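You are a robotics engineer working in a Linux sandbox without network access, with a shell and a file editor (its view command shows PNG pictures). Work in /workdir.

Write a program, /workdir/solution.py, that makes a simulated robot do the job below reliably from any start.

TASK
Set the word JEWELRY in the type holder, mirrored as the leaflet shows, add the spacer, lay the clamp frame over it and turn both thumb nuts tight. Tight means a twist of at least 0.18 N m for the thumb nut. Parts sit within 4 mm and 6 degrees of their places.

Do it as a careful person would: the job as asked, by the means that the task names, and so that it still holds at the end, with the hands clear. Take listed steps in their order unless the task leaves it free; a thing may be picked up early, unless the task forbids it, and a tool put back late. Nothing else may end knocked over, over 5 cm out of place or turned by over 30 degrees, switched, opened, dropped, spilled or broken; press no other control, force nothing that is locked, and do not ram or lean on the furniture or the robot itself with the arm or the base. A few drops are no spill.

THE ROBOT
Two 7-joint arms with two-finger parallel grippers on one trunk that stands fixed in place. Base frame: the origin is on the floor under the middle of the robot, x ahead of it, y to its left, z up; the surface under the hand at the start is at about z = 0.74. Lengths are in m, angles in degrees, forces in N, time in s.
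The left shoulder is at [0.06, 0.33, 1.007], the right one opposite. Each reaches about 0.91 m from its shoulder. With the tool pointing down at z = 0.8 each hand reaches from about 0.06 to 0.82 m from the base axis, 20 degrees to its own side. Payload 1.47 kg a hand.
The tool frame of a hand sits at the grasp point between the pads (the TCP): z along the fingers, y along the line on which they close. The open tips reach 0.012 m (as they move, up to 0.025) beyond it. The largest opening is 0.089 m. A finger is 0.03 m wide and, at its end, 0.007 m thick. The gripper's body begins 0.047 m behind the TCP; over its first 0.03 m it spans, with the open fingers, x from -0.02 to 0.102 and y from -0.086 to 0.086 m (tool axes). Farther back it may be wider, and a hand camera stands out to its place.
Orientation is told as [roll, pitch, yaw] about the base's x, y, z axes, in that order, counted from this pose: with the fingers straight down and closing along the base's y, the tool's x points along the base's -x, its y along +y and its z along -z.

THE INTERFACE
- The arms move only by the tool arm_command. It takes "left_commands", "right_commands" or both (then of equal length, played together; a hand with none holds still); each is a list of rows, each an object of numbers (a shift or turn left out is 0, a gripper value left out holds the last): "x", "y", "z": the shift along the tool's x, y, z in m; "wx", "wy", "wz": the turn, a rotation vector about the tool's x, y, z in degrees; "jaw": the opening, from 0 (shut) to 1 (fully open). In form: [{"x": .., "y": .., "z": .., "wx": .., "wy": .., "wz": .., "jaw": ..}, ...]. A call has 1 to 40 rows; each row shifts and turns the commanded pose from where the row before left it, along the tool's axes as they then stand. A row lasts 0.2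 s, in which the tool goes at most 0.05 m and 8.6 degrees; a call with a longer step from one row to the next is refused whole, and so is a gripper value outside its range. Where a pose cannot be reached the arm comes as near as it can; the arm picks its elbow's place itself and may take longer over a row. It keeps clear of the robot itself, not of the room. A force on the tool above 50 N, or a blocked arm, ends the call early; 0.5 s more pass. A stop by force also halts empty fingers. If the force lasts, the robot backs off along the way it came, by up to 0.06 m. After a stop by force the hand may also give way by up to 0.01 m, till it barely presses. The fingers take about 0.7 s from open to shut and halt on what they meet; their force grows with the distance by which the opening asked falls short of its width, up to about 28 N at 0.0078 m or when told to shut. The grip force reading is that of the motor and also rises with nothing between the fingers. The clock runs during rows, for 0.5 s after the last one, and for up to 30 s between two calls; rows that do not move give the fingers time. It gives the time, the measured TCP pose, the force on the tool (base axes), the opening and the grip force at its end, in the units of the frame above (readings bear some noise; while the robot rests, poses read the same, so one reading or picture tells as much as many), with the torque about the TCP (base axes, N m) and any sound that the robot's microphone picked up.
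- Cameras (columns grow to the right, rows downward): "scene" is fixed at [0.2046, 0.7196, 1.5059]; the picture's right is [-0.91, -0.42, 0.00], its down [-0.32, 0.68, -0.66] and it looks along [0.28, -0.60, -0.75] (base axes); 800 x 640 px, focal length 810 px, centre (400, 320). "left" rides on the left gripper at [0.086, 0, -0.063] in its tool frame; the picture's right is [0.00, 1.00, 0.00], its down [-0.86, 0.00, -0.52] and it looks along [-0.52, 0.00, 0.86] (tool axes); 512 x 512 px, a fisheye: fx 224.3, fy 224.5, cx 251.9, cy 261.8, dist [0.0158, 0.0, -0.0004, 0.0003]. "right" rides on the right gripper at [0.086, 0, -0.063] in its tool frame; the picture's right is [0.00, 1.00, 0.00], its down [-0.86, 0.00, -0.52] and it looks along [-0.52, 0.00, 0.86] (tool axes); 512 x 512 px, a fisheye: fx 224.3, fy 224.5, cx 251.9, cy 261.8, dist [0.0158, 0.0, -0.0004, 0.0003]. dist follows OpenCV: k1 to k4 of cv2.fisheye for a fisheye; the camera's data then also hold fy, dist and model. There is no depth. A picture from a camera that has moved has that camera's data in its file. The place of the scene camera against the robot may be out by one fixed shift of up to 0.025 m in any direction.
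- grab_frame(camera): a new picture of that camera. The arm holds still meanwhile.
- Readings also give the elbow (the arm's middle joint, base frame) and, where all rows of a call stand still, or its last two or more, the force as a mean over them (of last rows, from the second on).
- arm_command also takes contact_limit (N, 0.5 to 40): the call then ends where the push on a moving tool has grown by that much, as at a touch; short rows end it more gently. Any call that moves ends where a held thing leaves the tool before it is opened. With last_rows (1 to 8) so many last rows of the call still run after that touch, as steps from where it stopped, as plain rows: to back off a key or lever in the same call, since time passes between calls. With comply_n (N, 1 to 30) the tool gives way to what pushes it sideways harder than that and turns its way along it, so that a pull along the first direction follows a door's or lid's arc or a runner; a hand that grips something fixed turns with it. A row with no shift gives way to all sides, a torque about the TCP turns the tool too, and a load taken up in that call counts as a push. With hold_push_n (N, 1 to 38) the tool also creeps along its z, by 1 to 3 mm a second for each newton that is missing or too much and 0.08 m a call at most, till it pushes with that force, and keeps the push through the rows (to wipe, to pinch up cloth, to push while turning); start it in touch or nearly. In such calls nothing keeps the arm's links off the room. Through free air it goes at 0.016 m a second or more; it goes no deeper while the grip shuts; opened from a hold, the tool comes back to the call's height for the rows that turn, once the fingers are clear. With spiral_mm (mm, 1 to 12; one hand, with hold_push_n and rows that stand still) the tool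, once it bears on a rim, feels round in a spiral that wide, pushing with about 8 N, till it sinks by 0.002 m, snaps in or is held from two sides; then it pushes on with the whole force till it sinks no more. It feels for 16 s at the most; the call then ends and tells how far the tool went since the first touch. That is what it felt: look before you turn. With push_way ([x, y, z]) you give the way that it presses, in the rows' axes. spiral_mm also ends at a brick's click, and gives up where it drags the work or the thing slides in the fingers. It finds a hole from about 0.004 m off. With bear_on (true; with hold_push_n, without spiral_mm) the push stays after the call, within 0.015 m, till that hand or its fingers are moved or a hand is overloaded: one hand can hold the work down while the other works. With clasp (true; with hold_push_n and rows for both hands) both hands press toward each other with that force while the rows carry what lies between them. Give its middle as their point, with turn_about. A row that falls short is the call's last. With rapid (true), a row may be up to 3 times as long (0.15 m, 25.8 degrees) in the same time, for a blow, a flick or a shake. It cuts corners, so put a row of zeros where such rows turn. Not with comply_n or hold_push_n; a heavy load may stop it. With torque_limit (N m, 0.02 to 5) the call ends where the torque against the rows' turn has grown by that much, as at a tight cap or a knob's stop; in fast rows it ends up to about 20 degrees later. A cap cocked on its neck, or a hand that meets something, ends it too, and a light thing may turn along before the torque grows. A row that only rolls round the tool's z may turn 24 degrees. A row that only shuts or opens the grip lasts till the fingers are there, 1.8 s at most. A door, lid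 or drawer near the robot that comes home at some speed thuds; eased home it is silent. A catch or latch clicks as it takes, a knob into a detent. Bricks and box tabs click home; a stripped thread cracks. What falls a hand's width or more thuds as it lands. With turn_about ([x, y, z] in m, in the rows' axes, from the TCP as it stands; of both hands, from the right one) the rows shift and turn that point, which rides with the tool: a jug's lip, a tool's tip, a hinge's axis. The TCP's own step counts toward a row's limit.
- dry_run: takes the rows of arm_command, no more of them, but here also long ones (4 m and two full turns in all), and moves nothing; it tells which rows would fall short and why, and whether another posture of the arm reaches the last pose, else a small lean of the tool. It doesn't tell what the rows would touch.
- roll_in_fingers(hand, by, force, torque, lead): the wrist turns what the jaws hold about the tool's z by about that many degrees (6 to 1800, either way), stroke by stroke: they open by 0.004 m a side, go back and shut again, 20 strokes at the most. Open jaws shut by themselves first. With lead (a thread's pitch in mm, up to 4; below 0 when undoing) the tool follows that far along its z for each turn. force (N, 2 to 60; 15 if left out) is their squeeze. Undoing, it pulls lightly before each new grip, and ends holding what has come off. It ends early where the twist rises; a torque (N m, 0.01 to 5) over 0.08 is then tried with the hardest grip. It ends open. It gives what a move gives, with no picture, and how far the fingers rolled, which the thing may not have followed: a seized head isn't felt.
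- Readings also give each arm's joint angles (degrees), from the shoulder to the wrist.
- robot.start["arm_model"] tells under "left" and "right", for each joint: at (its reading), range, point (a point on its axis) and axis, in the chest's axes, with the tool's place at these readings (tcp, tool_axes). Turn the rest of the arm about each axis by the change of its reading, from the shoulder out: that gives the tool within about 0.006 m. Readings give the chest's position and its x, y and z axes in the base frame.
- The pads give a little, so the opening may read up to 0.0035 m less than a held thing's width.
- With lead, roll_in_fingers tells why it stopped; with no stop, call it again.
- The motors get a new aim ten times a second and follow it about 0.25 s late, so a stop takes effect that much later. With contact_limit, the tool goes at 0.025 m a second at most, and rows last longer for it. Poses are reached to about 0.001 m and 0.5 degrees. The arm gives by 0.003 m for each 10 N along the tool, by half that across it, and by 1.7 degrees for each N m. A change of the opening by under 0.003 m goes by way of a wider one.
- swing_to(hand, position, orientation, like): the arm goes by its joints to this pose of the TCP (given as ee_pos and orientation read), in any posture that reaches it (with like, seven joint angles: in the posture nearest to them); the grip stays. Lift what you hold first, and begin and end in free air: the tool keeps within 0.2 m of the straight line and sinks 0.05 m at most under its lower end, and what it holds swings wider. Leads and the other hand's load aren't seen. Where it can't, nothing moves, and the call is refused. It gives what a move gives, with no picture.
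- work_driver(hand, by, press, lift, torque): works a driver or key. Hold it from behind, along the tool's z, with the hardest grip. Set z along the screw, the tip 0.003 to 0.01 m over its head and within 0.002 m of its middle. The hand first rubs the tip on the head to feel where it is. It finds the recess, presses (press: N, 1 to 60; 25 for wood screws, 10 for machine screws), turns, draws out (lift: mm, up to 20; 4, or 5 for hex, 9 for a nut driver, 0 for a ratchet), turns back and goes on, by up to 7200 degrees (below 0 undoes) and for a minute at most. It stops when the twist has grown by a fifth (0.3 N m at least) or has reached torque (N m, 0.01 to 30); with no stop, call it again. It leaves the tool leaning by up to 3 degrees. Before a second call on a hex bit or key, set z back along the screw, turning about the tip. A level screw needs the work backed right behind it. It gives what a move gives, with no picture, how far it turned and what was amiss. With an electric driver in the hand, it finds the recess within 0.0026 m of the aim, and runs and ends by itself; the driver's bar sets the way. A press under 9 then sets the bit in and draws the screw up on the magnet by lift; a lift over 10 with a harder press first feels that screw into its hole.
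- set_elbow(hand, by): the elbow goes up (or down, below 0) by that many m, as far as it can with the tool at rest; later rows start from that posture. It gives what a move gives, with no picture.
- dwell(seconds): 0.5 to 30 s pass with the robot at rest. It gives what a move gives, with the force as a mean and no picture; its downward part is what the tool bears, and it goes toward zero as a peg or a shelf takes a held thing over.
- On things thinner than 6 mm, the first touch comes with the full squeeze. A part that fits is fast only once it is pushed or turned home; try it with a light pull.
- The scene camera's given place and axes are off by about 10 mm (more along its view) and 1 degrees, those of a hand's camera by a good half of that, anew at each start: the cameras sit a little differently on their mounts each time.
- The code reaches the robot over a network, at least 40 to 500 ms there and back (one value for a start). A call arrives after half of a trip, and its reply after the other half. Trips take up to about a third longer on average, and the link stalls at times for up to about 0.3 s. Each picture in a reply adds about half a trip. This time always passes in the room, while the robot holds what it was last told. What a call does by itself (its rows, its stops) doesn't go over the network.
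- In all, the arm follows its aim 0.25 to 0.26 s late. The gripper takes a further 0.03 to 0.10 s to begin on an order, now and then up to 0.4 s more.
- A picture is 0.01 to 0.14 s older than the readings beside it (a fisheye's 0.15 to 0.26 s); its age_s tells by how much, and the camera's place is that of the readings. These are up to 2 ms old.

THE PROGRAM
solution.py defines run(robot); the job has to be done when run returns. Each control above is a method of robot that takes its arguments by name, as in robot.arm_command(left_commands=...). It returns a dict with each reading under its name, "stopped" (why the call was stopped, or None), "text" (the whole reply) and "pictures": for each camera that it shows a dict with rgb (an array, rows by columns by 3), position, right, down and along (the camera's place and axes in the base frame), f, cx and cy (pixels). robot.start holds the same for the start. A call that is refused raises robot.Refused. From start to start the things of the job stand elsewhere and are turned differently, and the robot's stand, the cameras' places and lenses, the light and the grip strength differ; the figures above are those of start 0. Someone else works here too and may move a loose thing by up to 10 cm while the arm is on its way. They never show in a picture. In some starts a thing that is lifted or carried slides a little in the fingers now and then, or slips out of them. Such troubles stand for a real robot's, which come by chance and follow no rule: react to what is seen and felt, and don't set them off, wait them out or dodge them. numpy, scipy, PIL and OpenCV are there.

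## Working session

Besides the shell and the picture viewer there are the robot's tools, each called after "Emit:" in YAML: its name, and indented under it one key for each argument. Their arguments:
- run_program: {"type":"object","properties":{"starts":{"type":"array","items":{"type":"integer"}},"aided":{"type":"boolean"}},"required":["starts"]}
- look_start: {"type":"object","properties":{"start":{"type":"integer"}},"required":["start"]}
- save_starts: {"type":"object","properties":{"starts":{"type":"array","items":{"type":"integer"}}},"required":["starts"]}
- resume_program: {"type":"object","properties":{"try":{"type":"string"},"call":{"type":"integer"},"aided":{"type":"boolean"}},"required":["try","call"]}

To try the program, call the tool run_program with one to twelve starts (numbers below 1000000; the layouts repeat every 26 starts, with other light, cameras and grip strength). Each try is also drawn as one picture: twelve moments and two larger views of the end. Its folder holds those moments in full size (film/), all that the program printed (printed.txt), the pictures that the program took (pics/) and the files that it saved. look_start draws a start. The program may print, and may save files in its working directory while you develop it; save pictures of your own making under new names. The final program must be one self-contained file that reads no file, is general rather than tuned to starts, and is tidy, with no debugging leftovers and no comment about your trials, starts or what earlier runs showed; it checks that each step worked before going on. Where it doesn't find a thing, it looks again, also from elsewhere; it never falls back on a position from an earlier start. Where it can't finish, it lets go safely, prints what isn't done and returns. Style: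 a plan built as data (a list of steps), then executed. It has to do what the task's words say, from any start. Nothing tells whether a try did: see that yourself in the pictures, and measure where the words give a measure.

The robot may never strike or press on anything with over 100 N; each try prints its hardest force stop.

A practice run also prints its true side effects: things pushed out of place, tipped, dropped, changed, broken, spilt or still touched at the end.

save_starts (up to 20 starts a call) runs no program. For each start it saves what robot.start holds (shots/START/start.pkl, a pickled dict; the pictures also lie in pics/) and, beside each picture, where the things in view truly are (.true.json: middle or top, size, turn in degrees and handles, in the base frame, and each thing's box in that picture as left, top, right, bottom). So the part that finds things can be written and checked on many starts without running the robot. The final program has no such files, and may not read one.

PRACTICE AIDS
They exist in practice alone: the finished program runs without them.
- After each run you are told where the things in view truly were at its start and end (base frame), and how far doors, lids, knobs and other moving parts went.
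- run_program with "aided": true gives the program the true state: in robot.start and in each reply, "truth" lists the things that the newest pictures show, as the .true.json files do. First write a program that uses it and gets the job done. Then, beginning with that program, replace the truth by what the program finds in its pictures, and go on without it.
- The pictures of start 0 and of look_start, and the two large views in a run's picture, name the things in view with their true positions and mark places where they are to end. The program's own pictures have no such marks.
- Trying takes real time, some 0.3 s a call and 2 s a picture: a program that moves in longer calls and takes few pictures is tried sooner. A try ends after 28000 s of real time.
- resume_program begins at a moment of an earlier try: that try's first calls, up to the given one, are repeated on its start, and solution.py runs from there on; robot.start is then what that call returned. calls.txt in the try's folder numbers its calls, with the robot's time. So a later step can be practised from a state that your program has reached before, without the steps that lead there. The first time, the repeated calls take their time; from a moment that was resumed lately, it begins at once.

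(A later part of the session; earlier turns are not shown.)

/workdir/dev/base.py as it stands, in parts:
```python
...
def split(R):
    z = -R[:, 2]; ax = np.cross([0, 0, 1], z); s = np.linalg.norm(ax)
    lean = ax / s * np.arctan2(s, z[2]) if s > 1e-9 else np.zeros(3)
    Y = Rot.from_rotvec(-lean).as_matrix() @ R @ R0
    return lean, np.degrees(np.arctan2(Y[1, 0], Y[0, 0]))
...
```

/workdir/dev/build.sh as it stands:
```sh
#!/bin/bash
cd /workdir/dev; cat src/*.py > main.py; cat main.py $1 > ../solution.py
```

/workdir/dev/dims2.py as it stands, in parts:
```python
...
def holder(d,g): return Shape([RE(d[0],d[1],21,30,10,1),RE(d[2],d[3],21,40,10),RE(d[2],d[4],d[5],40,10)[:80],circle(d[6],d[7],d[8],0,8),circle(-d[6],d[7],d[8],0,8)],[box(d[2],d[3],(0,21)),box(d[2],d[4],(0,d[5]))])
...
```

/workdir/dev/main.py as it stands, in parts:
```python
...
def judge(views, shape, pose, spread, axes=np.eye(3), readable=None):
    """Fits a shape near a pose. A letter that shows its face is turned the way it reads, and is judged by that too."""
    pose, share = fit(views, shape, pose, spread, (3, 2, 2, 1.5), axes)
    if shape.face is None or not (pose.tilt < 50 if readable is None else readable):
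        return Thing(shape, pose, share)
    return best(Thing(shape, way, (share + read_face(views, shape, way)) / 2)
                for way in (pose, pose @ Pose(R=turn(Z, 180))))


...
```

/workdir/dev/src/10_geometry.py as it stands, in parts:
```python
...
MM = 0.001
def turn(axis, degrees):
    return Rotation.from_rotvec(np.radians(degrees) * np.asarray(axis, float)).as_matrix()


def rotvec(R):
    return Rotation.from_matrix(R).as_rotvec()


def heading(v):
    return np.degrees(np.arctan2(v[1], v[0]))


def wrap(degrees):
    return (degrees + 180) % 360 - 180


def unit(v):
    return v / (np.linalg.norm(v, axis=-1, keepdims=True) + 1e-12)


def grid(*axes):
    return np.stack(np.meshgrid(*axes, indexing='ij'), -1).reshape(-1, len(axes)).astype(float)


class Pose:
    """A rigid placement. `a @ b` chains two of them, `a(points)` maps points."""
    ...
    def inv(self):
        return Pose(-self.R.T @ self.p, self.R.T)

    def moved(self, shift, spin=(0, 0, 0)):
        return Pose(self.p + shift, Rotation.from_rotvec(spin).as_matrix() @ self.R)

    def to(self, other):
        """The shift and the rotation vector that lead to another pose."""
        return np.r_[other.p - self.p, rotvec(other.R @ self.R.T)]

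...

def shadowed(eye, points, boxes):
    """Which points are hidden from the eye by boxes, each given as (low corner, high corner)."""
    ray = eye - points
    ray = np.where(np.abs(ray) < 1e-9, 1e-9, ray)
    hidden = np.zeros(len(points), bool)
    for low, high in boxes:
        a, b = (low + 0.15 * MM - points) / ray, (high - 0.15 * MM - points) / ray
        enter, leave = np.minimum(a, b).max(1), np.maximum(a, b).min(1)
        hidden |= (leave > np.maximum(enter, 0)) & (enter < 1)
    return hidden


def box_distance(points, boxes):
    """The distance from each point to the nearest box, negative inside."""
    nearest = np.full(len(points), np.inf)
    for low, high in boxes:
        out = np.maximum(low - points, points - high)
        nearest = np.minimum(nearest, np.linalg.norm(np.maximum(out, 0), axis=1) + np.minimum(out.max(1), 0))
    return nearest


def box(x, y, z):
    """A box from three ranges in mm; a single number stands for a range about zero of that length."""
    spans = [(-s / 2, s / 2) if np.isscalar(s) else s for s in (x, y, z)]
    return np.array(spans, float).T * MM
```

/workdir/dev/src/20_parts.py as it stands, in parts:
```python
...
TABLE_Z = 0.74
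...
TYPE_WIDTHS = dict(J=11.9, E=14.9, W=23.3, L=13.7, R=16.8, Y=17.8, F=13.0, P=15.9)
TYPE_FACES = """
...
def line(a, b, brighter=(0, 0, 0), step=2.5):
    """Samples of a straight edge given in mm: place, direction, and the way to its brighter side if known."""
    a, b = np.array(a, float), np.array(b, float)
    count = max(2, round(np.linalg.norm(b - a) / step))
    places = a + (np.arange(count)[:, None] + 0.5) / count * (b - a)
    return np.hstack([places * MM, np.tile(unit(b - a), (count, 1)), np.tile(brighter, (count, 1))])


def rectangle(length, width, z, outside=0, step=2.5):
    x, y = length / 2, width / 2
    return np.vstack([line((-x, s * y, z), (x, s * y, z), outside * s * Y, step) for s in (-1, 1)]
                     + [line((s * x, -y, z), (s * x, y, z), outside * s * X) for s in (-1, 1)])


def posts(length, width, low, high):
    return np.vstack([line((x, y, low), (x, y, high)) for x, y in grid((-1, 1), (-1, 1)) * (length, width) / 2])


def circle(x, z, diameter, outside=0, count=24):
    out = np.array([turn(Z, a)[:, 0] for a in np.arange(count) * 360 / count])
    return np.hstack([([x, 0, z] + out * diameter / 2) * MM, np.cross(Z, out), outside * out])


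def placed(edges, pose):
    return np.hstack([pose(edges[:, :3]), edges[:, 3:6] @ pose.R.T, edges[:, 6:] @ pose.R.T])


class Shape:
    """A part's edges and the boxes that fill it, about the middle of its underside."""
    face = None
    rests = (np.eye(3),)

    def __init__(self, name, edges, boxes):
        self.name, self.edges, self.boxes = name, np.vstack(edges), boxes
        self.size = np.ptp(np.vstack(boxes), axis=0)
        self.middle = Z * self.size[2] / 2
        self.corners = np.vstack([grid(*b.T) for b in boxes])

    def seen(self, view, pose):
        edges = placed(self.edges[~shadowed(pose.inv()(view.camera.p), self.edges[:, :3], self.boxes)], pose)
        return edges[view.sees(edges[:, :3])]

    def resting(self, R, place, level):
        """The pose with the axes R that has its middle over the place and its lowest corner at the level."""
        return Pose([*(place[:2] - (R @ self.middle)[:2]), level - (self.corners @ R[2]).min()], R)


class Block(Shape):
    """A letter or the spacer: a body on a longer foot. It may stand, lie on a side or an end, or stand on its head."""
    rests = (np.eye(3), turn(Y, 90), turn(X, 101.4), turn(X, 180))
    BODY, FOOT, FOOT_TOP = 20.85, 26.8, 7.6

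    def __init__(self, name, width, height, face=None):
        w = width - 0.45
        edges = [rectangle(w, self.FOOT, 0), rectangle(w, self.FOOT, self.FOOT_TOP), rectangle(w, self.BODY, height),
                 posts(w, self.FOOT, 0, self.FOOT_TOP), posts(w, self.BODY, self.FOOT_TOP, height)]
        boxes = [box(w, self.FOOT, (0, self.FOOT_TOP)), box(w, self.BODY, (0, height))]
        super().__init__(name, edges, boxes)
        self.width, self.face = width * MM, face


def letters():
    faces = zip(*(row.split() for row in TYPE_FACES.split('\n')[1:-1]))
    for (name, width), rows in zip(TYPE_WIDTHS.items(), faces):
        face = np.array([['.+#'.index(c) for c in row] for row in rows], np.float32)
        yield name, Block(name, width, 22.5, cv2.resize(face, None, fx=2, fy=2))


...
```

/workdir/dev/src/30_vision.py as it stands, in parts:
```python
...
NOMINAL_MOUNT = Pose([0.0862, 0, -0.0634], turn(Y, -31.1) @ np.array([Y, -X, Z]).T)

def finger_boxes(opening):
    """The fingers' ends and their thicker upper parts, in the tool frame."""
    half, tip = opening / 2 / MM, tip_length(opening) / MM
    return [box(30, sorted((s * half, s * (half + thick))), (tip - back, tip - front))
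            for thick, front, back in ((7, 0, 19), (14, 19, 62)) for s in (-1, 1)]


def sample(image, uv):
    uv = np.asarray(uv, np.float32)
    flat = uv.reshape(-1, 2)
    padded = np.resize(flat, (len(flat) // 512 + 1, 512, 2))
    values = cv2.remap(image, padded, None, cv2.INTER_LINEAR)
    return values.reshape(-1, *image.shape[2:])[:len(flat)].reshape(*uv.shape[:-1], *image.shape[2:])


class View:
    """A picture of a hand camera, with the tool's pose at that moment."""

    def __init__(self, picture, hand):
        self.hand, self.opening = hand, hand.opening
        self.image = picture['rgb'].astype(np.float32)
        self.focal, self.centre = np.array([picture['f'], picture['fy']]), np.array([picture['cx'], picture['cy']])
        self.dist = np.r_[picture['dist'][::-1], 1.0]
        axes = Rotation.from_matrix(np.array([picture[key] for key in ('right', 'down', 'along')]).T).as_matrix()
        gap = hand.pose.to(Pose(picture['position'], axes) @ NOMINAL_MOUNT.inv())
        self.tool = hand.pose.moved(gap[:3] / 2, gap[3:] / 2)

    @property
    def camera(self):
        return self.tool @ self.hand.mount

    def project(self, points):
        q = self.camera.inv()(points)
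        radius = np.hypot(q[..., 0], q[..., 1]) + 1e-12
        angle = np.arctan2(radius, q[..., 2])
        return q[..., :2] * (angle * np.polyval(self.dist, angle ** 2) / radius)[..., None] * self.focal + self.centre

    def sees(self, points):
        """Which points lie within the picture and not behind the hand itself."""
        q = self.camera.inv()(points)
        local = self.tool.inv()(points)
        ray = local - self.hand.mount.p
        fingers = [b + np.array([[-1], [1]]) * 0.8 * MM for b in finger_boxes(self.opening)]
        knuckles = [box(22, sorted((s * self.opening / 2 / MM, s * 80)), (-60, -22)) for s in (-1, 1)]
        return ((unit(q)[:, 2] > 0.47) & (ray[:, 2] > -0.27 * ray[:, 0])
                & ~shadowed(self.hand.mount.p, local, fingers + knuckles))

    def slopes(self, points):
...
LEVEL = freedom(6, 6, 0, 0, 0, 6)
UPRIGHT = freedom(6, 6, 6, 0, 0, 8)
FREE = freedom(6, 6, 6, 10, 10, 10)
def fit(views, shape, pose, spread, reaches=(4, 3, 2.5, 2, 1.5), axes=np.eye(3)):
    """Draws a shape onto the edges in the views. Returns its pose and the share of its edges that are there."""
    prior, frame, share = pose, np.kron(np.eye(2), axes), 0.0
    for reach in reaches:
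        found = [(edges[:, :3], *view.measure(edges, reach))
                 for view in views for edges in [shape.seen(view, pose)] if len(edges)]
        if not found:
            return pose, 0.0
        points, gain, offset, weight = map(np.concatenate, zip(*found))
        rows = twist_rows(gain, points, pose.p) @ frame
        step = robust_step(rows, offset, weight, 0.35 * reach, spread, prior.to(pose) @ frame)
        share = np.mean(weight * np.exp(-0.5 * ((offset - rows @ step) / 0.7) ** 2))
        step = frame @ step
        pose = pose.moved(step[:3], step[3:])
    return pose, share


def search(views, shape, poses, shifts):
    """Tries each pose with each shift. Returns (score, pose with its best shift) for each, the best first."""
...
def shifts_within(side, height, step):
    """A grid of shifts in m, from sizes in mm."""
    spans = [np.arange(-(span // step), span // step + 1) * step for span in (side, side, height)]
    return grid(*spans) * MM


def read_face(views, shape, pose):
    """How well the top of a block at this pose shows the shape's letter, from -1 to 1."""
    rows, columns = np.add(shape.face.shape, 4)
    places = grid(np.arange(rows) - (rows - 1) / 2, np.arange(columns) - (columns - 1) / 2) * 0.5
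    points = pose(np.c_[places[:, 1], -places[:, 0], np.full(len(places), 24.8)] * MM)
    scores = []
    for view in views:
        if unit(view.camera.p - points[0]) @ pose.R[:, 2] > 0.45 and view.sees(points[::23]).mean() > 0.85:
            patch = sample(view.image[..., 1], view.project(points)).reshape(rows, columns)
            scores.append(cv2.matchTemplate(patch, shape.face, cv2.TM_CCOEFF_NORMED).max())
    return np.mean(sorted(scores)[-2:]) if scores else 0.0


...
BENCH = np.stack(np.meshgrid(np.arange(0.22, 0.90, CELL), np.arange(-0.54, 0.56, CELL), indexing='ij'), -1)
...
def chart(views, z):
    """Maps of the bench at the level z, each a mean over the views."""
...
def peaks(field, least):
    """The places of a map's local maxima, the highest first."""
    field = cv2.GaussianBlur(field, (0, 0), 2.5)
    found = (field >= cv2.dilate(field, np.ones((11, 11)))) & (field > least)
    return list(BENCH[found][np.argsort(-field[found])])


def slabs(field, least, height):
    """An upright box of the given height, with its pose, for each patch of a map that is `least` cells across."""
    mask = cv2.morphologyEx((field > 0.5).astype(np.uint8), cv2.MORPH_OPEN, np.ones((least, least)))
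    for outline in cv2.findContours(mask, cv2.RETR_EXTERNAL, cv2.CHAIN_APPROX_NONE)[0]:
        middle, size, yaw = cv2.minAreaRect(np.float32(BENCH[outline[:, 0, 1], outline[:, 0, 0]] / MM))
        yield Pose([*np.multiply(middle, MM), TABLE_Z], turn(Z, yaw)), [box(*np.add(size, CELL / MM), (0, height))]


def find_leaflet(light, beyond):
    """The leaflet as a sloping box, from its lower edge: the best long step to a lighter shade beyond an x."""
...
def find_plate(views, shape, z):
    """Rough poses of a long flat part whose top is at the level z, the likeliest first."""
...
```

```bash
cd /workdir/dev; cat > src/00_head.py <<'E'
"""Sets JEWELRY in the type holder, adds the spacer, lays the clamp frame over it and tightens both thumb nuts.

All places come from the hand cameras: edge models of the parts are fitted to the pictures, after the cameras have
been calibrated on the holder. The job itself is the list PLAN at the end of this file.
"""
from collections import namedtuple
from functools import cached_property
from itertools import chain, islice, product

import cv2
import numpy as np
from scipy.spatial.transform import Rotation

E
python - <<'E'
s=open('src/10_geometry.py').read()
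i=s.index('def box_distance'); j=s.index('def box(')
s=s[:i]+s[j:]
s=s.replace("""    @property
    def yaw(self):""","""    def raised(self, height):
        return Pose(self.p + height * Z, self.R)

    def spun(self, degrees):
        \"\"\"Turned about its own z.\"\"\"
        return Pose(self.p, self.R @ turn(Z, degrees))

    @property
    def yaw(self):""")
s=s.replace("spans = [(-s / 2, s / 2) if np.isscalar(s) else s for s in (x, y, z)]","spans = [(-s / 2, s / 2) if np.isscalar(s) else sorted(s) for s in (x, y, z)]")
s=s.rstrip()+'''


def surface(boxes, step):
    """Points on the faces of boxes, at most `step` apart."""
    points = []
    for low, high in boxes:
        inside = grid(*(np.linspace(a, b, int((b - a) / step) + 2) for a, b in zip(low, high)))
        points.append(inside[((inside == low) | (inside == high)).any(1)])
    return np.vstack(points)


class Solids:
    """Obstacles, from pairs of a pose and its boxes."""

    def __init__(self, solids):
        parts = [(pose.R, pose((low + high) / 2), (high - low) / 2) for pose, boxes in solids for low, high in boxes]
        self.axes, self.middles, self.halves = map(np.array, zip(*parts))

    def distance(self, points):
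        """From each point to the nearest obstacle, negative inside."""
        out = np.abs((points - self.middles[:, None]) @ self.axes) - self.halves[:, None]
        return (np.linalg.norm(np.maximum(out, 0), axis=2) + np.minimum(out.max(2), 0)).min(0)


'''
open('src/10_geometry.py','w').write(s)

s=open('src/20_parts.py').read()
i=s.index('class Shape:')
s=s[:i]+'''class Shape:
    """A part's edges and the boxes that fill it, about the middle of its underside.

    rests: the ways in which it can lie on a table. spins: the turns about its z that leave its outline the same.
    contrast: the share of its edges that a good picture shows, against that of a brass part.
    """

    def __init__(self, name, edges, boxes, rests=(), spins=(0, 180), contrast=1.0):
        self.name, self.edges, self.boxes = name, np.vstack(edges), boxes
        self.rests, self.spins, self.contrast, self.face = [np.eye(3), *rests], spins, contrast, None
        self.size = np.ptp(np.vstack(boxes), axis=0)
        self.middle = Z * self.size[2] / 2
        self.corners = np.vstack([grid(*b.T) for b in boxes])

    def seen(self, view, pose):
        edges = placed(self.edges[~shadowed(pose.inv()(view.camera.p), self.edges[:, :3], self.boxes)], pose)
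        return edges[view.sees(edges[:, :3])]

    def resting(self, R, place, level):
        """The pose with the axes R that has its middle over the place and its lowest corner at the level."""
        return Pose([*(place[:2] - (R @ self.middle)[:2]), level - (self.corners @ R[2]).min()], R)


class Block(Shape):
    """A letter or the spacer: a body on a longer foot. It may stand, lie on a side or an end, or stand on its head."""
    BODY, FOOT, FOOT_TOP = 20.85, 26.8, 7.6

    def __init__(self, name, width, height, face=None, **options):
        w = width - 0.45
        edges = [rectangle(w, self.FOOT, 0), rectangle(w, self.FOOT, self.FOOT_TOP), rectangle(w, self.BODY, height),
                 posts(w, self.FOOT, 0, self.FOOT_TOP), posts(w, self.BODY, self.FOOT_TOP, height)]
        boxes = [box(w, self.FOOT, (0, self.FOOT_TOP)), box(w, self.BODY, (0, height))]
        if face is not None:
            boxes.append(box(w - 5, 16, (0, 25)))
        super().__init__(name, edges, boxes, (turn(Y, 90), turn(X, 101.4), turn(X, 180)), **options)
        self.width, self.face = width * MM, face


def letters():
    faces = zip(*(row.split() for row in TYPE_FACES.split('\\n')[1:-1]))
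    for (name, width), rows in zip(TYPE_WIDTHS.items(), faces):
        face = np.array([['.+#'.index(c) for c in row] for row in rows], np.float32)
        yield name, Block(f'letter {name}', width, 22.5, cv2.resize(face, None, fx=2, fy=2))


LETTERS = dict(letters())
SPACER = Block('spacer', 14.2, 21.1, contrast=0.82)
NUT = Shape('thumb nut', [circle(0, 14, 26.3), circle(0, 14, 6.25, 1, 10), circle(0, 4.65, 26.3), circle(0, 0, 6.25, 1, 10)],
            [box(*26.3 * turn(Z, a)[:2, 0], (4.65, 14)) for a in (10, 27, 45, 63, 80)] + [box(11, 11, (0, 14))],
            rests=(turn(Y, 90), turn(Y, 180)), spins=range(0, 360, 30))
FRAME = Shape('clamp frame', [rectangle(228, 44, 8, 1, step=6), rectangle(129.7, 23.1, 8, step=6),
                              circle(-99, 8, 7.7, 1, 10), circle(99, 8, 7.7, 1, 10)], [box(228, 44, (0, 8))])
BOARD = Shape('type board', [rectangle(150, 180, 8, step=6)], [box(150, 180, (0, 8))])
HOLDER = Shape('type holder', [rectangle(130.4, 30.4, 21, 1, step=4), rectangle(240, 51.2, 21, step=6)]
               + [line((-120, y, 13.8), (120, y, 13.8), step=6) for y in (-34.4, 34.4)],
               [box(240, 69, (0, 13.8))] + [part for s in (-1, 1) for part in (
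                   box(240, (s * 14.6, s * 25.6), (0, 21)), box((s * 64.5, s * 120), 51.2, (0, 21)),
                   box((s * 96, s * 102), 6, (0, 38)))])
FRAME_REST = [box(170, 12, (0, 12)), box((74, 86), 70, (0, 12)), box((-74, -86), 70, (0, 12))]
TABLE = (Pose([0.6, 0, TABLE_Z]), [box(900, 2000, (-50, 0))])


'''
open('src/20_parts.py','w').write(s)

s=open('src/30_vision.py').read()
i=s.index('def finger_boxes'); j=s.index('def sample')
s=s[:i]+s[j:]
s=s.replace("[box(22, sorted((s * self.opening / 2 / MM, s * 80)), (-60, -22))","[box(22, (s * self.opening / 2 / MM, s * 80), (-60, -22))")
s=s.replace("""    def __init__(self, picture, hand):
        self.hand, self.opening = hand, hand.opening
""","""    def __init__(self, picture, hand):
        self.hand, self.opening = hand, hand.opening
        self.screens = []
""")
s=s.replace('''        """Which points lie within the picture and not behind the hand itself."""
        q = self.camera.inv()(points)
        local = self.tool.inv()(points)
        ray = local - self.hand.mount.p
        fingers = [b + np.array([[-1], [1]]) * 0.8 * MM for b in finger_boxes(self.opening)]
        knuckles = [box(22, (s * self.opening / 2 / MM, s * 80), (-60, -22)) for s in (-1, 1)]
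        return ((unit(q)[:, 2] > 0.47) & (ray[:, 2] > -0.27 * ray[:, 0])
                & ~shadowed(self.hand.mount.p, local, fingers + knuckles))
''','''        """Which points lie within the picture, and behind neither the hand itself nor one of the screens."""
        camera = self.camera
        ray = (points - camera.p) @ self.tool.R
        clear = (unit(points - camera.p) @ camera.R[:, 2] > 0.47) & (ray[:, 2] > -0.27 * ray[:, 0])
        for pose, boxes in [self.fingers] + self.screens:
            clear &= ~shadowed(pose.inv()(camera.p), pose.inv()(points), boxes)
        return clear
''')
s=s.replace('''        self.tool = hand.pose.moved(gap[:3] / 2, gap[3:] / 2)
''','''        self.tool = hand.pose.moved(gap[:3] / 2, gap[3:] / 2)
        knuckles = [box(22, (s * self.opening / 2 / MM, s * 80), (-60, -22)) for s in (-1, 1)]
        self.fingers = self.tool, [b + [[-0.8 * MM], [0.8 * MM]] for b in finger_boxes(self.opening)] + knuckles
''')
s=s.replace('''    """How well the top of a block at this pose shows the shape's letter, from -1 to 1."""
    rows, columns = np.add(shape.face.shape, 4)''','''    """How well the top of a block at about this pose shows the shape's letter, up to 1; None if no view shows it."""
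    rows, columns = np.add(shape.face.shape, 2 * round(play / 0.5 / MM))''').replace("def read_face(views, shape, pose):","def read_face(views, shape, pose, play=1 * MM):").replace("if scores else 0.0","if scores else None")
s=s.replace('''        share = np.mean(weight * np.exp(-0.5 * ((offset - rows @ step) / 0.7) ** 2))
        step = frame @ step''','''        share = np.sum(weight * np.exp(-0.5 * ((offset - rows @ step) / 0.7) ** 2)) / max(len(weight), 30)
        step = frame @ step''')
open('src/30_vision.py','w').write(s)
E
python - <<'E'
s=open('/workdir/dev/src/10_geometry.py').read()
i=s.index('def shadowed'); j=s.index('def box(')
s=s[:i]+'''def shadowed(eye, points, boxes):
    """Which points are hidden from the eye by boxes, each given as (low corner, high corner)."""
    ray = eye - points
    faces = np.asarray(boxes) + [[0.15 * MM], [-0.15 * MM]]
    a, b = ((faces[:, k, None] - points) / np.where(np.abs(ray) < 1e-9, 1e-9, ray) for k in (0, 1))
    enter, leave = np.minimum(a, b).max(2), np.maximum(a, b).min(2)
    return ((leave > np.maximum(enter, 0)) & (enter < 1)).any(0)


'''+s[j:]
open('/workdir/dev/src/10_geometry.py','w').write(s)
E
cd /workdir/dev
cat > src/35_things.py <<'E'
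# ---------------------------------------------------------------- the bench and the things on it

LEANS = [turn(turn(Z, way)[:, 0], 20) for way in range(0, 360, 45)]
SURE, LIKELY, FAINT = 0.72, 0.58, 0.42


class Thing:
    """A part at a pose. `merit` tells how well the pictures bear it out, from 0 to 1."""

    def __init__(self, shape, pose, merit):
        self.shape, self.pose, self.merit = shape, pose, merit
        self.inspected = False

    @property
    def middle(self):
        return self.pose(self.shape.middle)

    @property
    def solid(self):
        return self.pose, self.shape.boxes


def toppling(R):
    """0 for a part that stands or leans, 1 for one that lies, 2 for one on its head."""
    return int(R[2, 2] < 0.65) + int(R[2, 2] < -0.65)


def best(things):
    return max(things, key=lambda thing: thing.merit, default=Thing(None, None, 0.0))


def judge(views, shape, pose, spread, axes=np.eye(3)):
    """Fits a shape near a pose. A letter that shows its face is turned the way it reads, and is judged by that too."""
    pose, share = fit(views, shape, pose, spread, (3, 2, 2, 1.5), axes)
    faces = [(read_face(views, shape, way), way) for way in (pose, pose.spun(180)) if shape.face is not None]
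    read = [Thing(shape, way, (share + face) / 2) for face, way in faces if face is not None]
    return best(read or [Thing(shape, pose, share / shape.contrast)])


def recognise(views, place, levels, brass):
    """The small part that best explains the views near a place, resting at one of the levels."""
    side = np.arange(-8, 8.1, 1.6) * MM
    shifts = grid(side, side, np.subtract(levels, levels[0]))
    half, full = range(0, 180, 12), range(0, 360, 12)
    blocks, nuts = (list(LETTERS.values()), [NUT]) if brass else ([SPACER], [])
    stages = [[(blocks, SPACER.rests[:1], half, LEVEL), (nuts, NUT.rests[::2], [0], LEVEL)],
              [(blocks, SPACER.rests[1:], full, LEVEL), (nuts, NUT.rests[1:2], full, LEVEL)],
              [(blocks, LEANS, half, FREE), (nuts, LEANS, [0], FREE)]]
    found = []
    for stage in stages:
        for shapes, rests, yaws, spread in stage:
            for shape in shapes:
                poses = [shape.resting(turn(Z, yaw) @ rest, place, levels[0]) for rest in rests for yaw in yaws]
                ranking = search(views, shape, poses, shifts)[:1 + min(len(rests), 5)]
                trials = [judge(views, shape, pose, spread) for _, pose in ranking]
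                for thing in trials:
                    thing.merit -= 0.04 * (spread is FREE)
                found += trials
        if best(found).merit > SURE:
            break
    return best(found)


def recognise_frame(views, guesses):
    """The clamp frame near any of some poses; it is taken to lie level unless it fits clearly better tilted."""
    found = []
    for guess in guesses:
        for _, pose in search(views, FRAME, [guess.spun(a) for a in (-3, -1.5, 0, 1.5, 3)], shifts_within(8, 6, 2))[:1]:
            level = judge(views, FRAME, pose, UPRIGHT)
            tilted = judge(views, FRAME, level.pose, FREE)
            found.append(tilted if tilted.merit > level.merit + 0.05 else level)
    return best(found)


def clearest(views, point, count=3):
    """The views that show a point best: from near by and from above."""
    def clarity(view):
        ray = view.camera.p - point
        return unit(ray)[2] ** 3 / np.linalg.norm(ray)
    showing = [view for view in views if view.sees(point + shifts_within(14, 0, 14)).all()]
    return sorted(showing, key=clarity, reverse=True)[:count]


class Bench:
    """What is known of the bench: the holder, the obstacles, the parts that are in place and the loose ones."""

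    def __init__(self, views, holder):
        self.holder, self.loose, self.seated = holder, [], {}
        maps = chart(views, TABLE_Z + 8 * MM)
        self.busy = cv2.dilate(cv2.GaussianBlur(maps['busy'], (0, 0), 3), np.ones((21, 21)))
        self.boards = [best(judge(views, BOARD, pose, LEVEL) for _, pose in search(
            views, BOARD, [rough.spun(a) for a in range(-45, 135, 3)], shifts_within(12, 0, 2))[:2]).solid
            for rough, _ in slabs(maps['wood'], 40, 8)]
        self.others = [find_leaflet(chart(views, TABLE_Z)['light'], holder.p[0] + 0.1), *slabs(maps['clutter'], 14, 52)]
        self.note(views)
        self.boards += [(Pose([*thing.pose.p[:2], TABLE_Z], thing.pose.R), FRAME_REST)
                        for thing in self.loose if thing.shape is FRAME and not self.on_holder(thing.middle)]

    def solids(self, without=None):
        things = [thing.solid for thing in chain(self.loose, self.seated.values()) if thing is not without]
        return [(self.holder, HOLDER.boxes), *self.boards, *self.others, *things]

    def on_holder(self, point, margin=0.008):
        return np.all(np.abs(self.holder.inv()(point)[:2]) < HOLDER.size[:2] / 2 + margin)

    def recognise(self, views, place, brass):
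        point = np.r_[place[:2], TABLE_Z + 4 * MM]
        levels, views = [TABLE_Z], clearest(views, point + 0.012 * Z)
        if self.boards and Solids(self.boards).distance(point[None])[0] < 0.012:
            levels.append(TABLE_Z + 8 * MM)
        if self.on_holder(point):
            levels = TABLE_Z + np.array([0, 7, 14, 17.5, 21, 25, 29, 34, 39]) * MM
        for view in views:
            view.screens = [(self.holder, HOLDER.boxes)] * int(self.on_holder(point, 0.03))
        thing = recognise(views, place, levels, brass)
        for view in views:
            view.screens = []
        return thing

    def add(self, thing):
        """Takes up a part that was seen, unless it is one already known."""
        known = chain(self.loose, self.seated.values())
        if thing.merit > FAINT and all(other.shape is FRAME or np.linalg.norm(other.middle - thing.middle) > 0.011
                                       for other in known):
            self.loose.append(thing)

    def lacks(self, shape):
        return all(thing.shape is not shape or thing.merit < LIKELY for thing in chain(self.loose, self.seated.values()))

    def note(self, views):
        """Takes up the parts that the views show and that are not known yet."""
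        maps = chart(views, TABLE_Z + 14 * MM)
        if self.lacks(FRAME):
            guesses = [pose for z in (20, 8, 34) for pose in find_plate(views, FRAME, TABLE_Z + z * MM)]
            frame = recognise_frame(views, guesses)
            self.loose += [frame] * int(frame.merit > LIKELY)
        for place in peaks(maps['brass'], 0.2):
            point = np.r_[place, TABLE_Z + 14 * MM]
            known = [(thing.pose, thing.shape.boxes) for thing in chain(self.loose, self.seated.values())]
            if Solids(known + self.others).distance(point[None])[0] > 1 * MM:
                self.add(self.recognise(views, place, brass=True))
        if self.lacks(SPACER):
            near_brass = cv2.dilate(maps['brass'], np.ones((5, 5))) > 0.3
            points = np.c_[BENCH.reshape(-1, 2), np.full(near_brass.size, TABLE_Z + 10 * MM)][::1]
            places = np.reshape(peaks(maps['busy'] * ~near_brass, 0.25), (-1, 2))
            free = Solids(self.solids()).distance(np.c_[places, np.full(len(places), TABLE_Z + 0.01)]) > 8 * MM
            spacers = [self.recognise(views, place, brass=False) for place in places[free][:6]]
            for thing in spacers:
                if thing.merit > LIKELY:
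                    self.add(thing)

    def free_spots(self, without, shoulders):
        """Places on the bare table that both hands reach, the roomiest first."""
        cells = BENCH[::10, ::10][self.busy[::10, ::10] < 0.3]
        cells = cells[(np.abs(cells[:, 0] - self.holder.p[0] + 0.04) < 0.17) & (cells[:, 0] > 0.33)]
        cells = cells[np.all([np.linalg.norm(cells - shoulder[:2], axis=1) < 0.66 for shoulder in shoulders], 0)]
        room = Solids(self.solids(without)).distance(np.c_[cells, np.full(len(cells), TABLE_Z + 5 * MM)])
        order = np.argsort(0.1 * np.linalg.norm(cells - self.holder.p[:2], axis=1) - np.minimum(room, 0.07))
        return cells[order][room[order] > 0.03]


E
cat > src/25_gripper.py <<'E'
# ---------------------------------------------------------------- the gripper and its grips

DOWN = np.diag([-1.0, 1.0, -1.0])
FULL_OPENING = 0.0887
HAND_BODY = surface([box((-20, 102), 172, (-77, -47)), box((-45, 115), 120, (-160, -77))], 0.02)


def tip_length(opening):
    """How far the finger tips reach beyond the TCP."""
    return np.sqrt(0.055 ** 2 - (opening / 2 - 0.0085) ** 2) - 0.0299


def finger_boxes(opening, stroke=0.0):
    """The fingers' ends and their thicker upper parts in the tool frame, with the room to open by `stroke` a side."""
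    half, tip = opening / 2 / MM, tip_length(opening) / MM
    return [box(30, (s * half, s * (half + thick + stroke / MM)), (tip - back, tip - front))
            for thick, front, back in ((7, 0, 19), (14, 19, 62)) for s in (-1, 1)]


def pitch_suits(R):
    """Whether the tool, with these axes, closes about level and has room for its camera over a table."""
    return abs(R[2, 1]) < 0.48 and -0.51 < R[2, 0] < 0.9 and R[2, 2] < -0.4


class Grip:
    """The tool's pose in a part's frame, the width held, and the gap at each side while the fingers come down."""

    def __init__(self, tips, R, width, gap, cost):
        self.pose = Pose(tips - R[:, 2] * tip_length(width), R)
        self.width, self.gap, self.cost = width, gap, cost + (gap < 4 * MM)
        self.opening = width + 2 * gap

    @cached_property
    def fingers(self):
        return surface(finger_boxes(self.width, self.gap), 6 * MM)

    def fits(self, tool, room):
        return room.distance(tool(self.fingers)).min() > 1 * MM and room.distance(tool(HAND_BODY)).min() > 6 * MM


GAPS = (5 * MM, 2.5 * MM)


def final_grips(shape):
    """Grips from straight above with which a part can go to its place.

    A block's neighbour in the row is as wide as the block, so the pads may be set off to end short of one side.
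    """
    if isinstance(shape, Block):
        side = 17 * MM - shape.width / 2
        holds = [(x, z * MM, shape.BODY * MM, abs(x) * 50 + z - 10) for x in (0, side, -side) for z in (10, 12)]
    elif shape is FRAME:
        holds = [(0, z * MM, shape.size[1], z + 2) for z in (-2, 1.5)]
    else:
        holds = [(0, 6.5 * MM, 26.5 * MM, 0)]
    return [Grip(np.array([x, 0, z]), turn(Z, spin) @ DOWN, width, gap, cost)
            for (x, z, width, cost), spin, gap in product(holds, shape.spins, GAPS)]


def loose_grips(thing):
    """All sound grips on a small part as it lies; the more pad bears on it, and the nearer its middle, the cheaper."""
    shape, step = thing.shape, 1.5 * MM
    points = surface(shape.boxes[:1] if shape is FRAME else shape.boxes, step) - shape.middle
    for spin, pitch in product(range(0, 360, 90) if isinstance(shape, Block) else shape.spins, range(0, 360, 15)):
        R = turn(Z, spin) @ turn(Y, pitch) @ DOWN
        if not pitch_suits(thing.pose.R @ R):
            continue
        x, y, z = (points @ R).T
        for offset, depth in grid(range(-12, 13, 4), range(-4, 11, 2)) * MM:
            inset = np.minimum(15 * MM - np.abs(x - offset), depth - z)
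            half = y[inset > -1.2 * MM].max(initial=0)
            touching = (inset > 0) & (y > half - 0.3 * MM)
            area = touching.sum() * (step / MM) ** 2
            if area > (25 if shape is NUT else 70):
                lever = np.hypot(x[touching].mean(), z[touching].mean())
                cost = 150 / area + lever / (6 * MM) + abs(offset) * 50 + 0.5 * (spin % 180 > 0)
                yield from (Grip(shape.middle + R @ [offset, 0, depth], R, 2 * half, gap, cost) for gap in GAPS)


E
cat > src/40_hand.py <<'E'
# ---------------------------------------------------------------- the hands

ARM_LENGTH = 0.640
TRAVEL_Z = 0.835


def lean_and_yaw(R):
    axis = np.cross(Z, -R[:, 2])
    lean = unit(axis) * np.arctan2(np.linalg.norm(axis), -R[2, 2])
    return lean, heading((Rotation.from_rotvec(-lean).as_matrix() @ R @ DOWN)[:, 0])


def tool_axes(yaw, lean=(0, 0, 0)):
    return Rotation.from_rotvec(lean).as_matrix() @ turn(Z, yaw) @ DOWN


def as_rows(poses):
    """The rows of arm_command that lead from the first pose through the others."""
    steps = [a.inv() @ b for a, b in zip(poses, poses[1:])]
    return [dict(zip(('x', 'y', 'z', 'wx', 'wy', 'wz'), np.r_[step.p, np.degrees(rotvec(step.R))].tolist()))
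            for step in steps]


class Trouble(Exception):
    """An attempt at a step did not work out."""


class Hand:
    """One arm with its gripper and camera. `aim` is the pose that the rows have led to."""

    def __init__(self, robot, name):
        self.robot, self.name = robot, name
        self.side = 1 if name == 'left' else -1
        self.shoulder = np.array([0.06, 0.33 * self.side, 1.007])
        self.home = Pose([0.42, 0.46 * self.side, 0.98], tool_axes(90 * self.side))
        self.reply = robot.start
        self.aim = self.pose
        self.mount = NOMINAL_MOUNT
        self.rested = True

    def read(self, key):
        return np.array(self.reply[f'{self.name}_{key}'], float)

    @property
    def pose(self):
        R = Rotation.from_euler('xyz', self.read('orientation'), degrees=True).as_matrix()
        return Pose(self.read('ee_pos'), R @ DOWN)

    @property
    def opening(self):
        return float(self.read('width'))

    @property
    def at_home(self):
        return np.linalg.norm(self.aim.p - self.home.p) < 0.02

    def bearing(self, p):
        return heading(p - self.shoulder)

    def winding(self, pose):
        """About the angle of the last joint: zero with the camera on the side away from the shoulder."""
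        return self.side * (lean_and_yaw(pose.R)[1] - self.bearing(pose.p)) % 360 - 180

    def wound(self, p, winding, lean=(0, 0, 0)):
        return Pose(p, tool_axes(self.bearing(p) + self.side * (winding + 180), lean))

    def stretch(self, pose):
        wrist = pose.p - 0.2468 * pose.R[:, 2] - self.shoulder
        along = wrist @ pose.R[:, 2]
        return np.hypot(along, np.linalg.norm(wrist - along * pose.R[:, 2]) - 0.076)

    def strain(self, pose):
        """How awkward a pose is for the arm; infinite where it is out of the question."""
        outward = unit((pose.p - self.shoulder) * [1, 1, 0])
        out, aside = pose.R[:, 2] @ outward, abs(pose.R[:, 2] @ np.cross(Z, outward))
        stretch, winding = self.stretch(pose), self.winding(pose)
        if not (0.13 < stretch < ARM_LENGTH and -168 < winding < 155 and out > -0.45 and aside < 0.65
                and pitch_suits(pose.R)):
            return np.inf
        return (40 * max(stretch - 0.6, 0) + max(winding - 80, -winding - 140, 0) / 50
                + abs(out) + 2 * aside + 2 * max(-out, 0))

    def within_reach(self, pose):
        """The pose, with the tool leaning outward as far as the arm's length calls for."""
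        axis = np.cross(unit((pose.p - self.shoulder) * [1, 1, 0]), Z)
        for lean in range(0, 40, 2):
            leaning = Pose(pose.p, turn(axis, lean) @ pose.R)
            if self.stretch(leaning) < ARM_LENGTH - 0.01:
                break
        return leaning

    def path(self, start, goal, step=0.045):
        """Poses along the straight way to the goal, turning the way round that the last joint allows."""
        (lean0, yaw0), (lean1, yaw1) = lean_and_yaw(start.R), lean_and_yaw(goal.R)
        swivel = wrap(yaw1 - yaw0)
        if abs(swivel) > 5 or np.linalg.norm(goal.p - start.p) > 0.05:
            swivel = self.side * (self.winding(goal) - self.winding(start)) + self.bearing(goal.p) - self.bearing(start.p)
        angle = np.hypot(swivel, np.degrees(np.linalg.norm(lean1 - lean0)))
        count = int(max(np.linalg.norm(goal.p - start.p) / step, angle / 8.0)) + 1
        return [Pose(start.p + s * (goal.p - start.p), tool_axes(yaw0 + s * swivel, lean0 + s * (lean1 - lean0)))
                for s in np.arange(1, count + 1) / count]

    def can_play(self, poses):
        few = poses[::-(len(poses) // 40 + 1)][::-1]
        reply = self.robot.dry_run(**{f'{self.name}_commands': as_rows([self.aim] + few)})
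        return f'{self.name} hand would fall short' not in reply

    def play(self, poses, opening=None, rest=0, **options):
        """Runs through the poses; returns why the motion was stopped, or None."""
        poses = poses + poses[-1:] * rest
        for first in range(0, len(poses), 40):
            part = poses[first:first + 40]
            rows = as_rows([self.aim] + part)
            if opening is not None and not first:
                rows[0]['jaw'] = float(np.clip(opening / FULL_OPENING, 0, 1))
            self.reply = self.robot.arm_command(**{f'{self.name}_commands': rows}, **options)
            stopped = self.reply['stopped']
            self.aim = self.pose if stopped else part[-1]
            self.rested = rest >= 2 and not stopped
            if stopped:
                return stopped
        return None

    def follow(self, poses, **options):
        """Runs through poses in free air, and ends at rest."""
        stopped = self.play(poses, rest=2, **options)
        if stopped:
            raise Trouble(f'the {self.name} hand was {stopped}')
        self.aim = self.aim.moved(*0.7 * self.aim.to(self.pose).reshape(2, 3))

    def go(self, goal, **options):
        self.follow(self.path(self.aim, goal), **options)

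    def settle(self, goal, tolerance=0.7 * MM):
        """Goes to a goal near by, and again till it is there within the tolerance."""
        for _ in range(3):
            self.go(goal)
            error = goal.to(self.pose)
            if max(np.linalg.norm(error[:2]), 0.1 * np.linalg.norm(error[3:])) < tolerance:
                return

    def feel(self, shift, force, slow=0.0, step=1 * MM):
        """Moves by the shift, its last `slow` metres in short steps, till something is touched; tells if it was."""
        goal = self.aim.moved(shift)
        turning_point = goal.moved(-unit(shift) * min(slow, np.linalg.norm(shift)))
        poses = self.path(self.aim, turning_point, 5 * MM) + self.path(turning_point, goal, step) * (slow > 0)
        return self.play(poses, contact_limit=force) is not None

    def press(self, force, spiral):
        """Pushes down with the force, feeling round in a spiral of so many mm for the way in."""
        self.play([self.aim] * 3, hold_push_n=force, spiral_mm=spiral)
        self.aim = self.pose

    def open(self, opening):
        self.play([self.aim], opening=opening)

    def swing_home(self):
        """Goes home by the joints, which also brings the elbow back up."""
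        angles = Rotation.from_matrix(self.home.R @ DOWN).as_euler('xyz', degrees=True)
        self.reply = self.robot.swing_to(
            hand=self.name, position=self.home.p.tolist(), orientation=angles.tolist(),
            like=[-self.side * self.bearing(self.home.p), 15, 0, 100, 0, 70, self.winding(self.home)])
        self.aim, self.rested = self.pose, False

    def roll(self, torque, lead):
        """Screws down what the fingers hold; tells whether the torque was reached."""
        self.reply = self.robot.roll_in_fingers(hand=self.name, by=1800, torque=torque, lead=lead)
        self.aim, self.rested = self.pose, False
        return 'torque asked' in (self.reply['stopped'] or '')

    def look(self):
        if not self.rested:
            self.reply, self.rested = self.robot.dwell(seconds=0.5), True
        return View(self.robot.grab_frame(camera=self.name)['pictures'][self.name], self)


E
./build.sh; python -c "import main"
```

```text
(no output)
```

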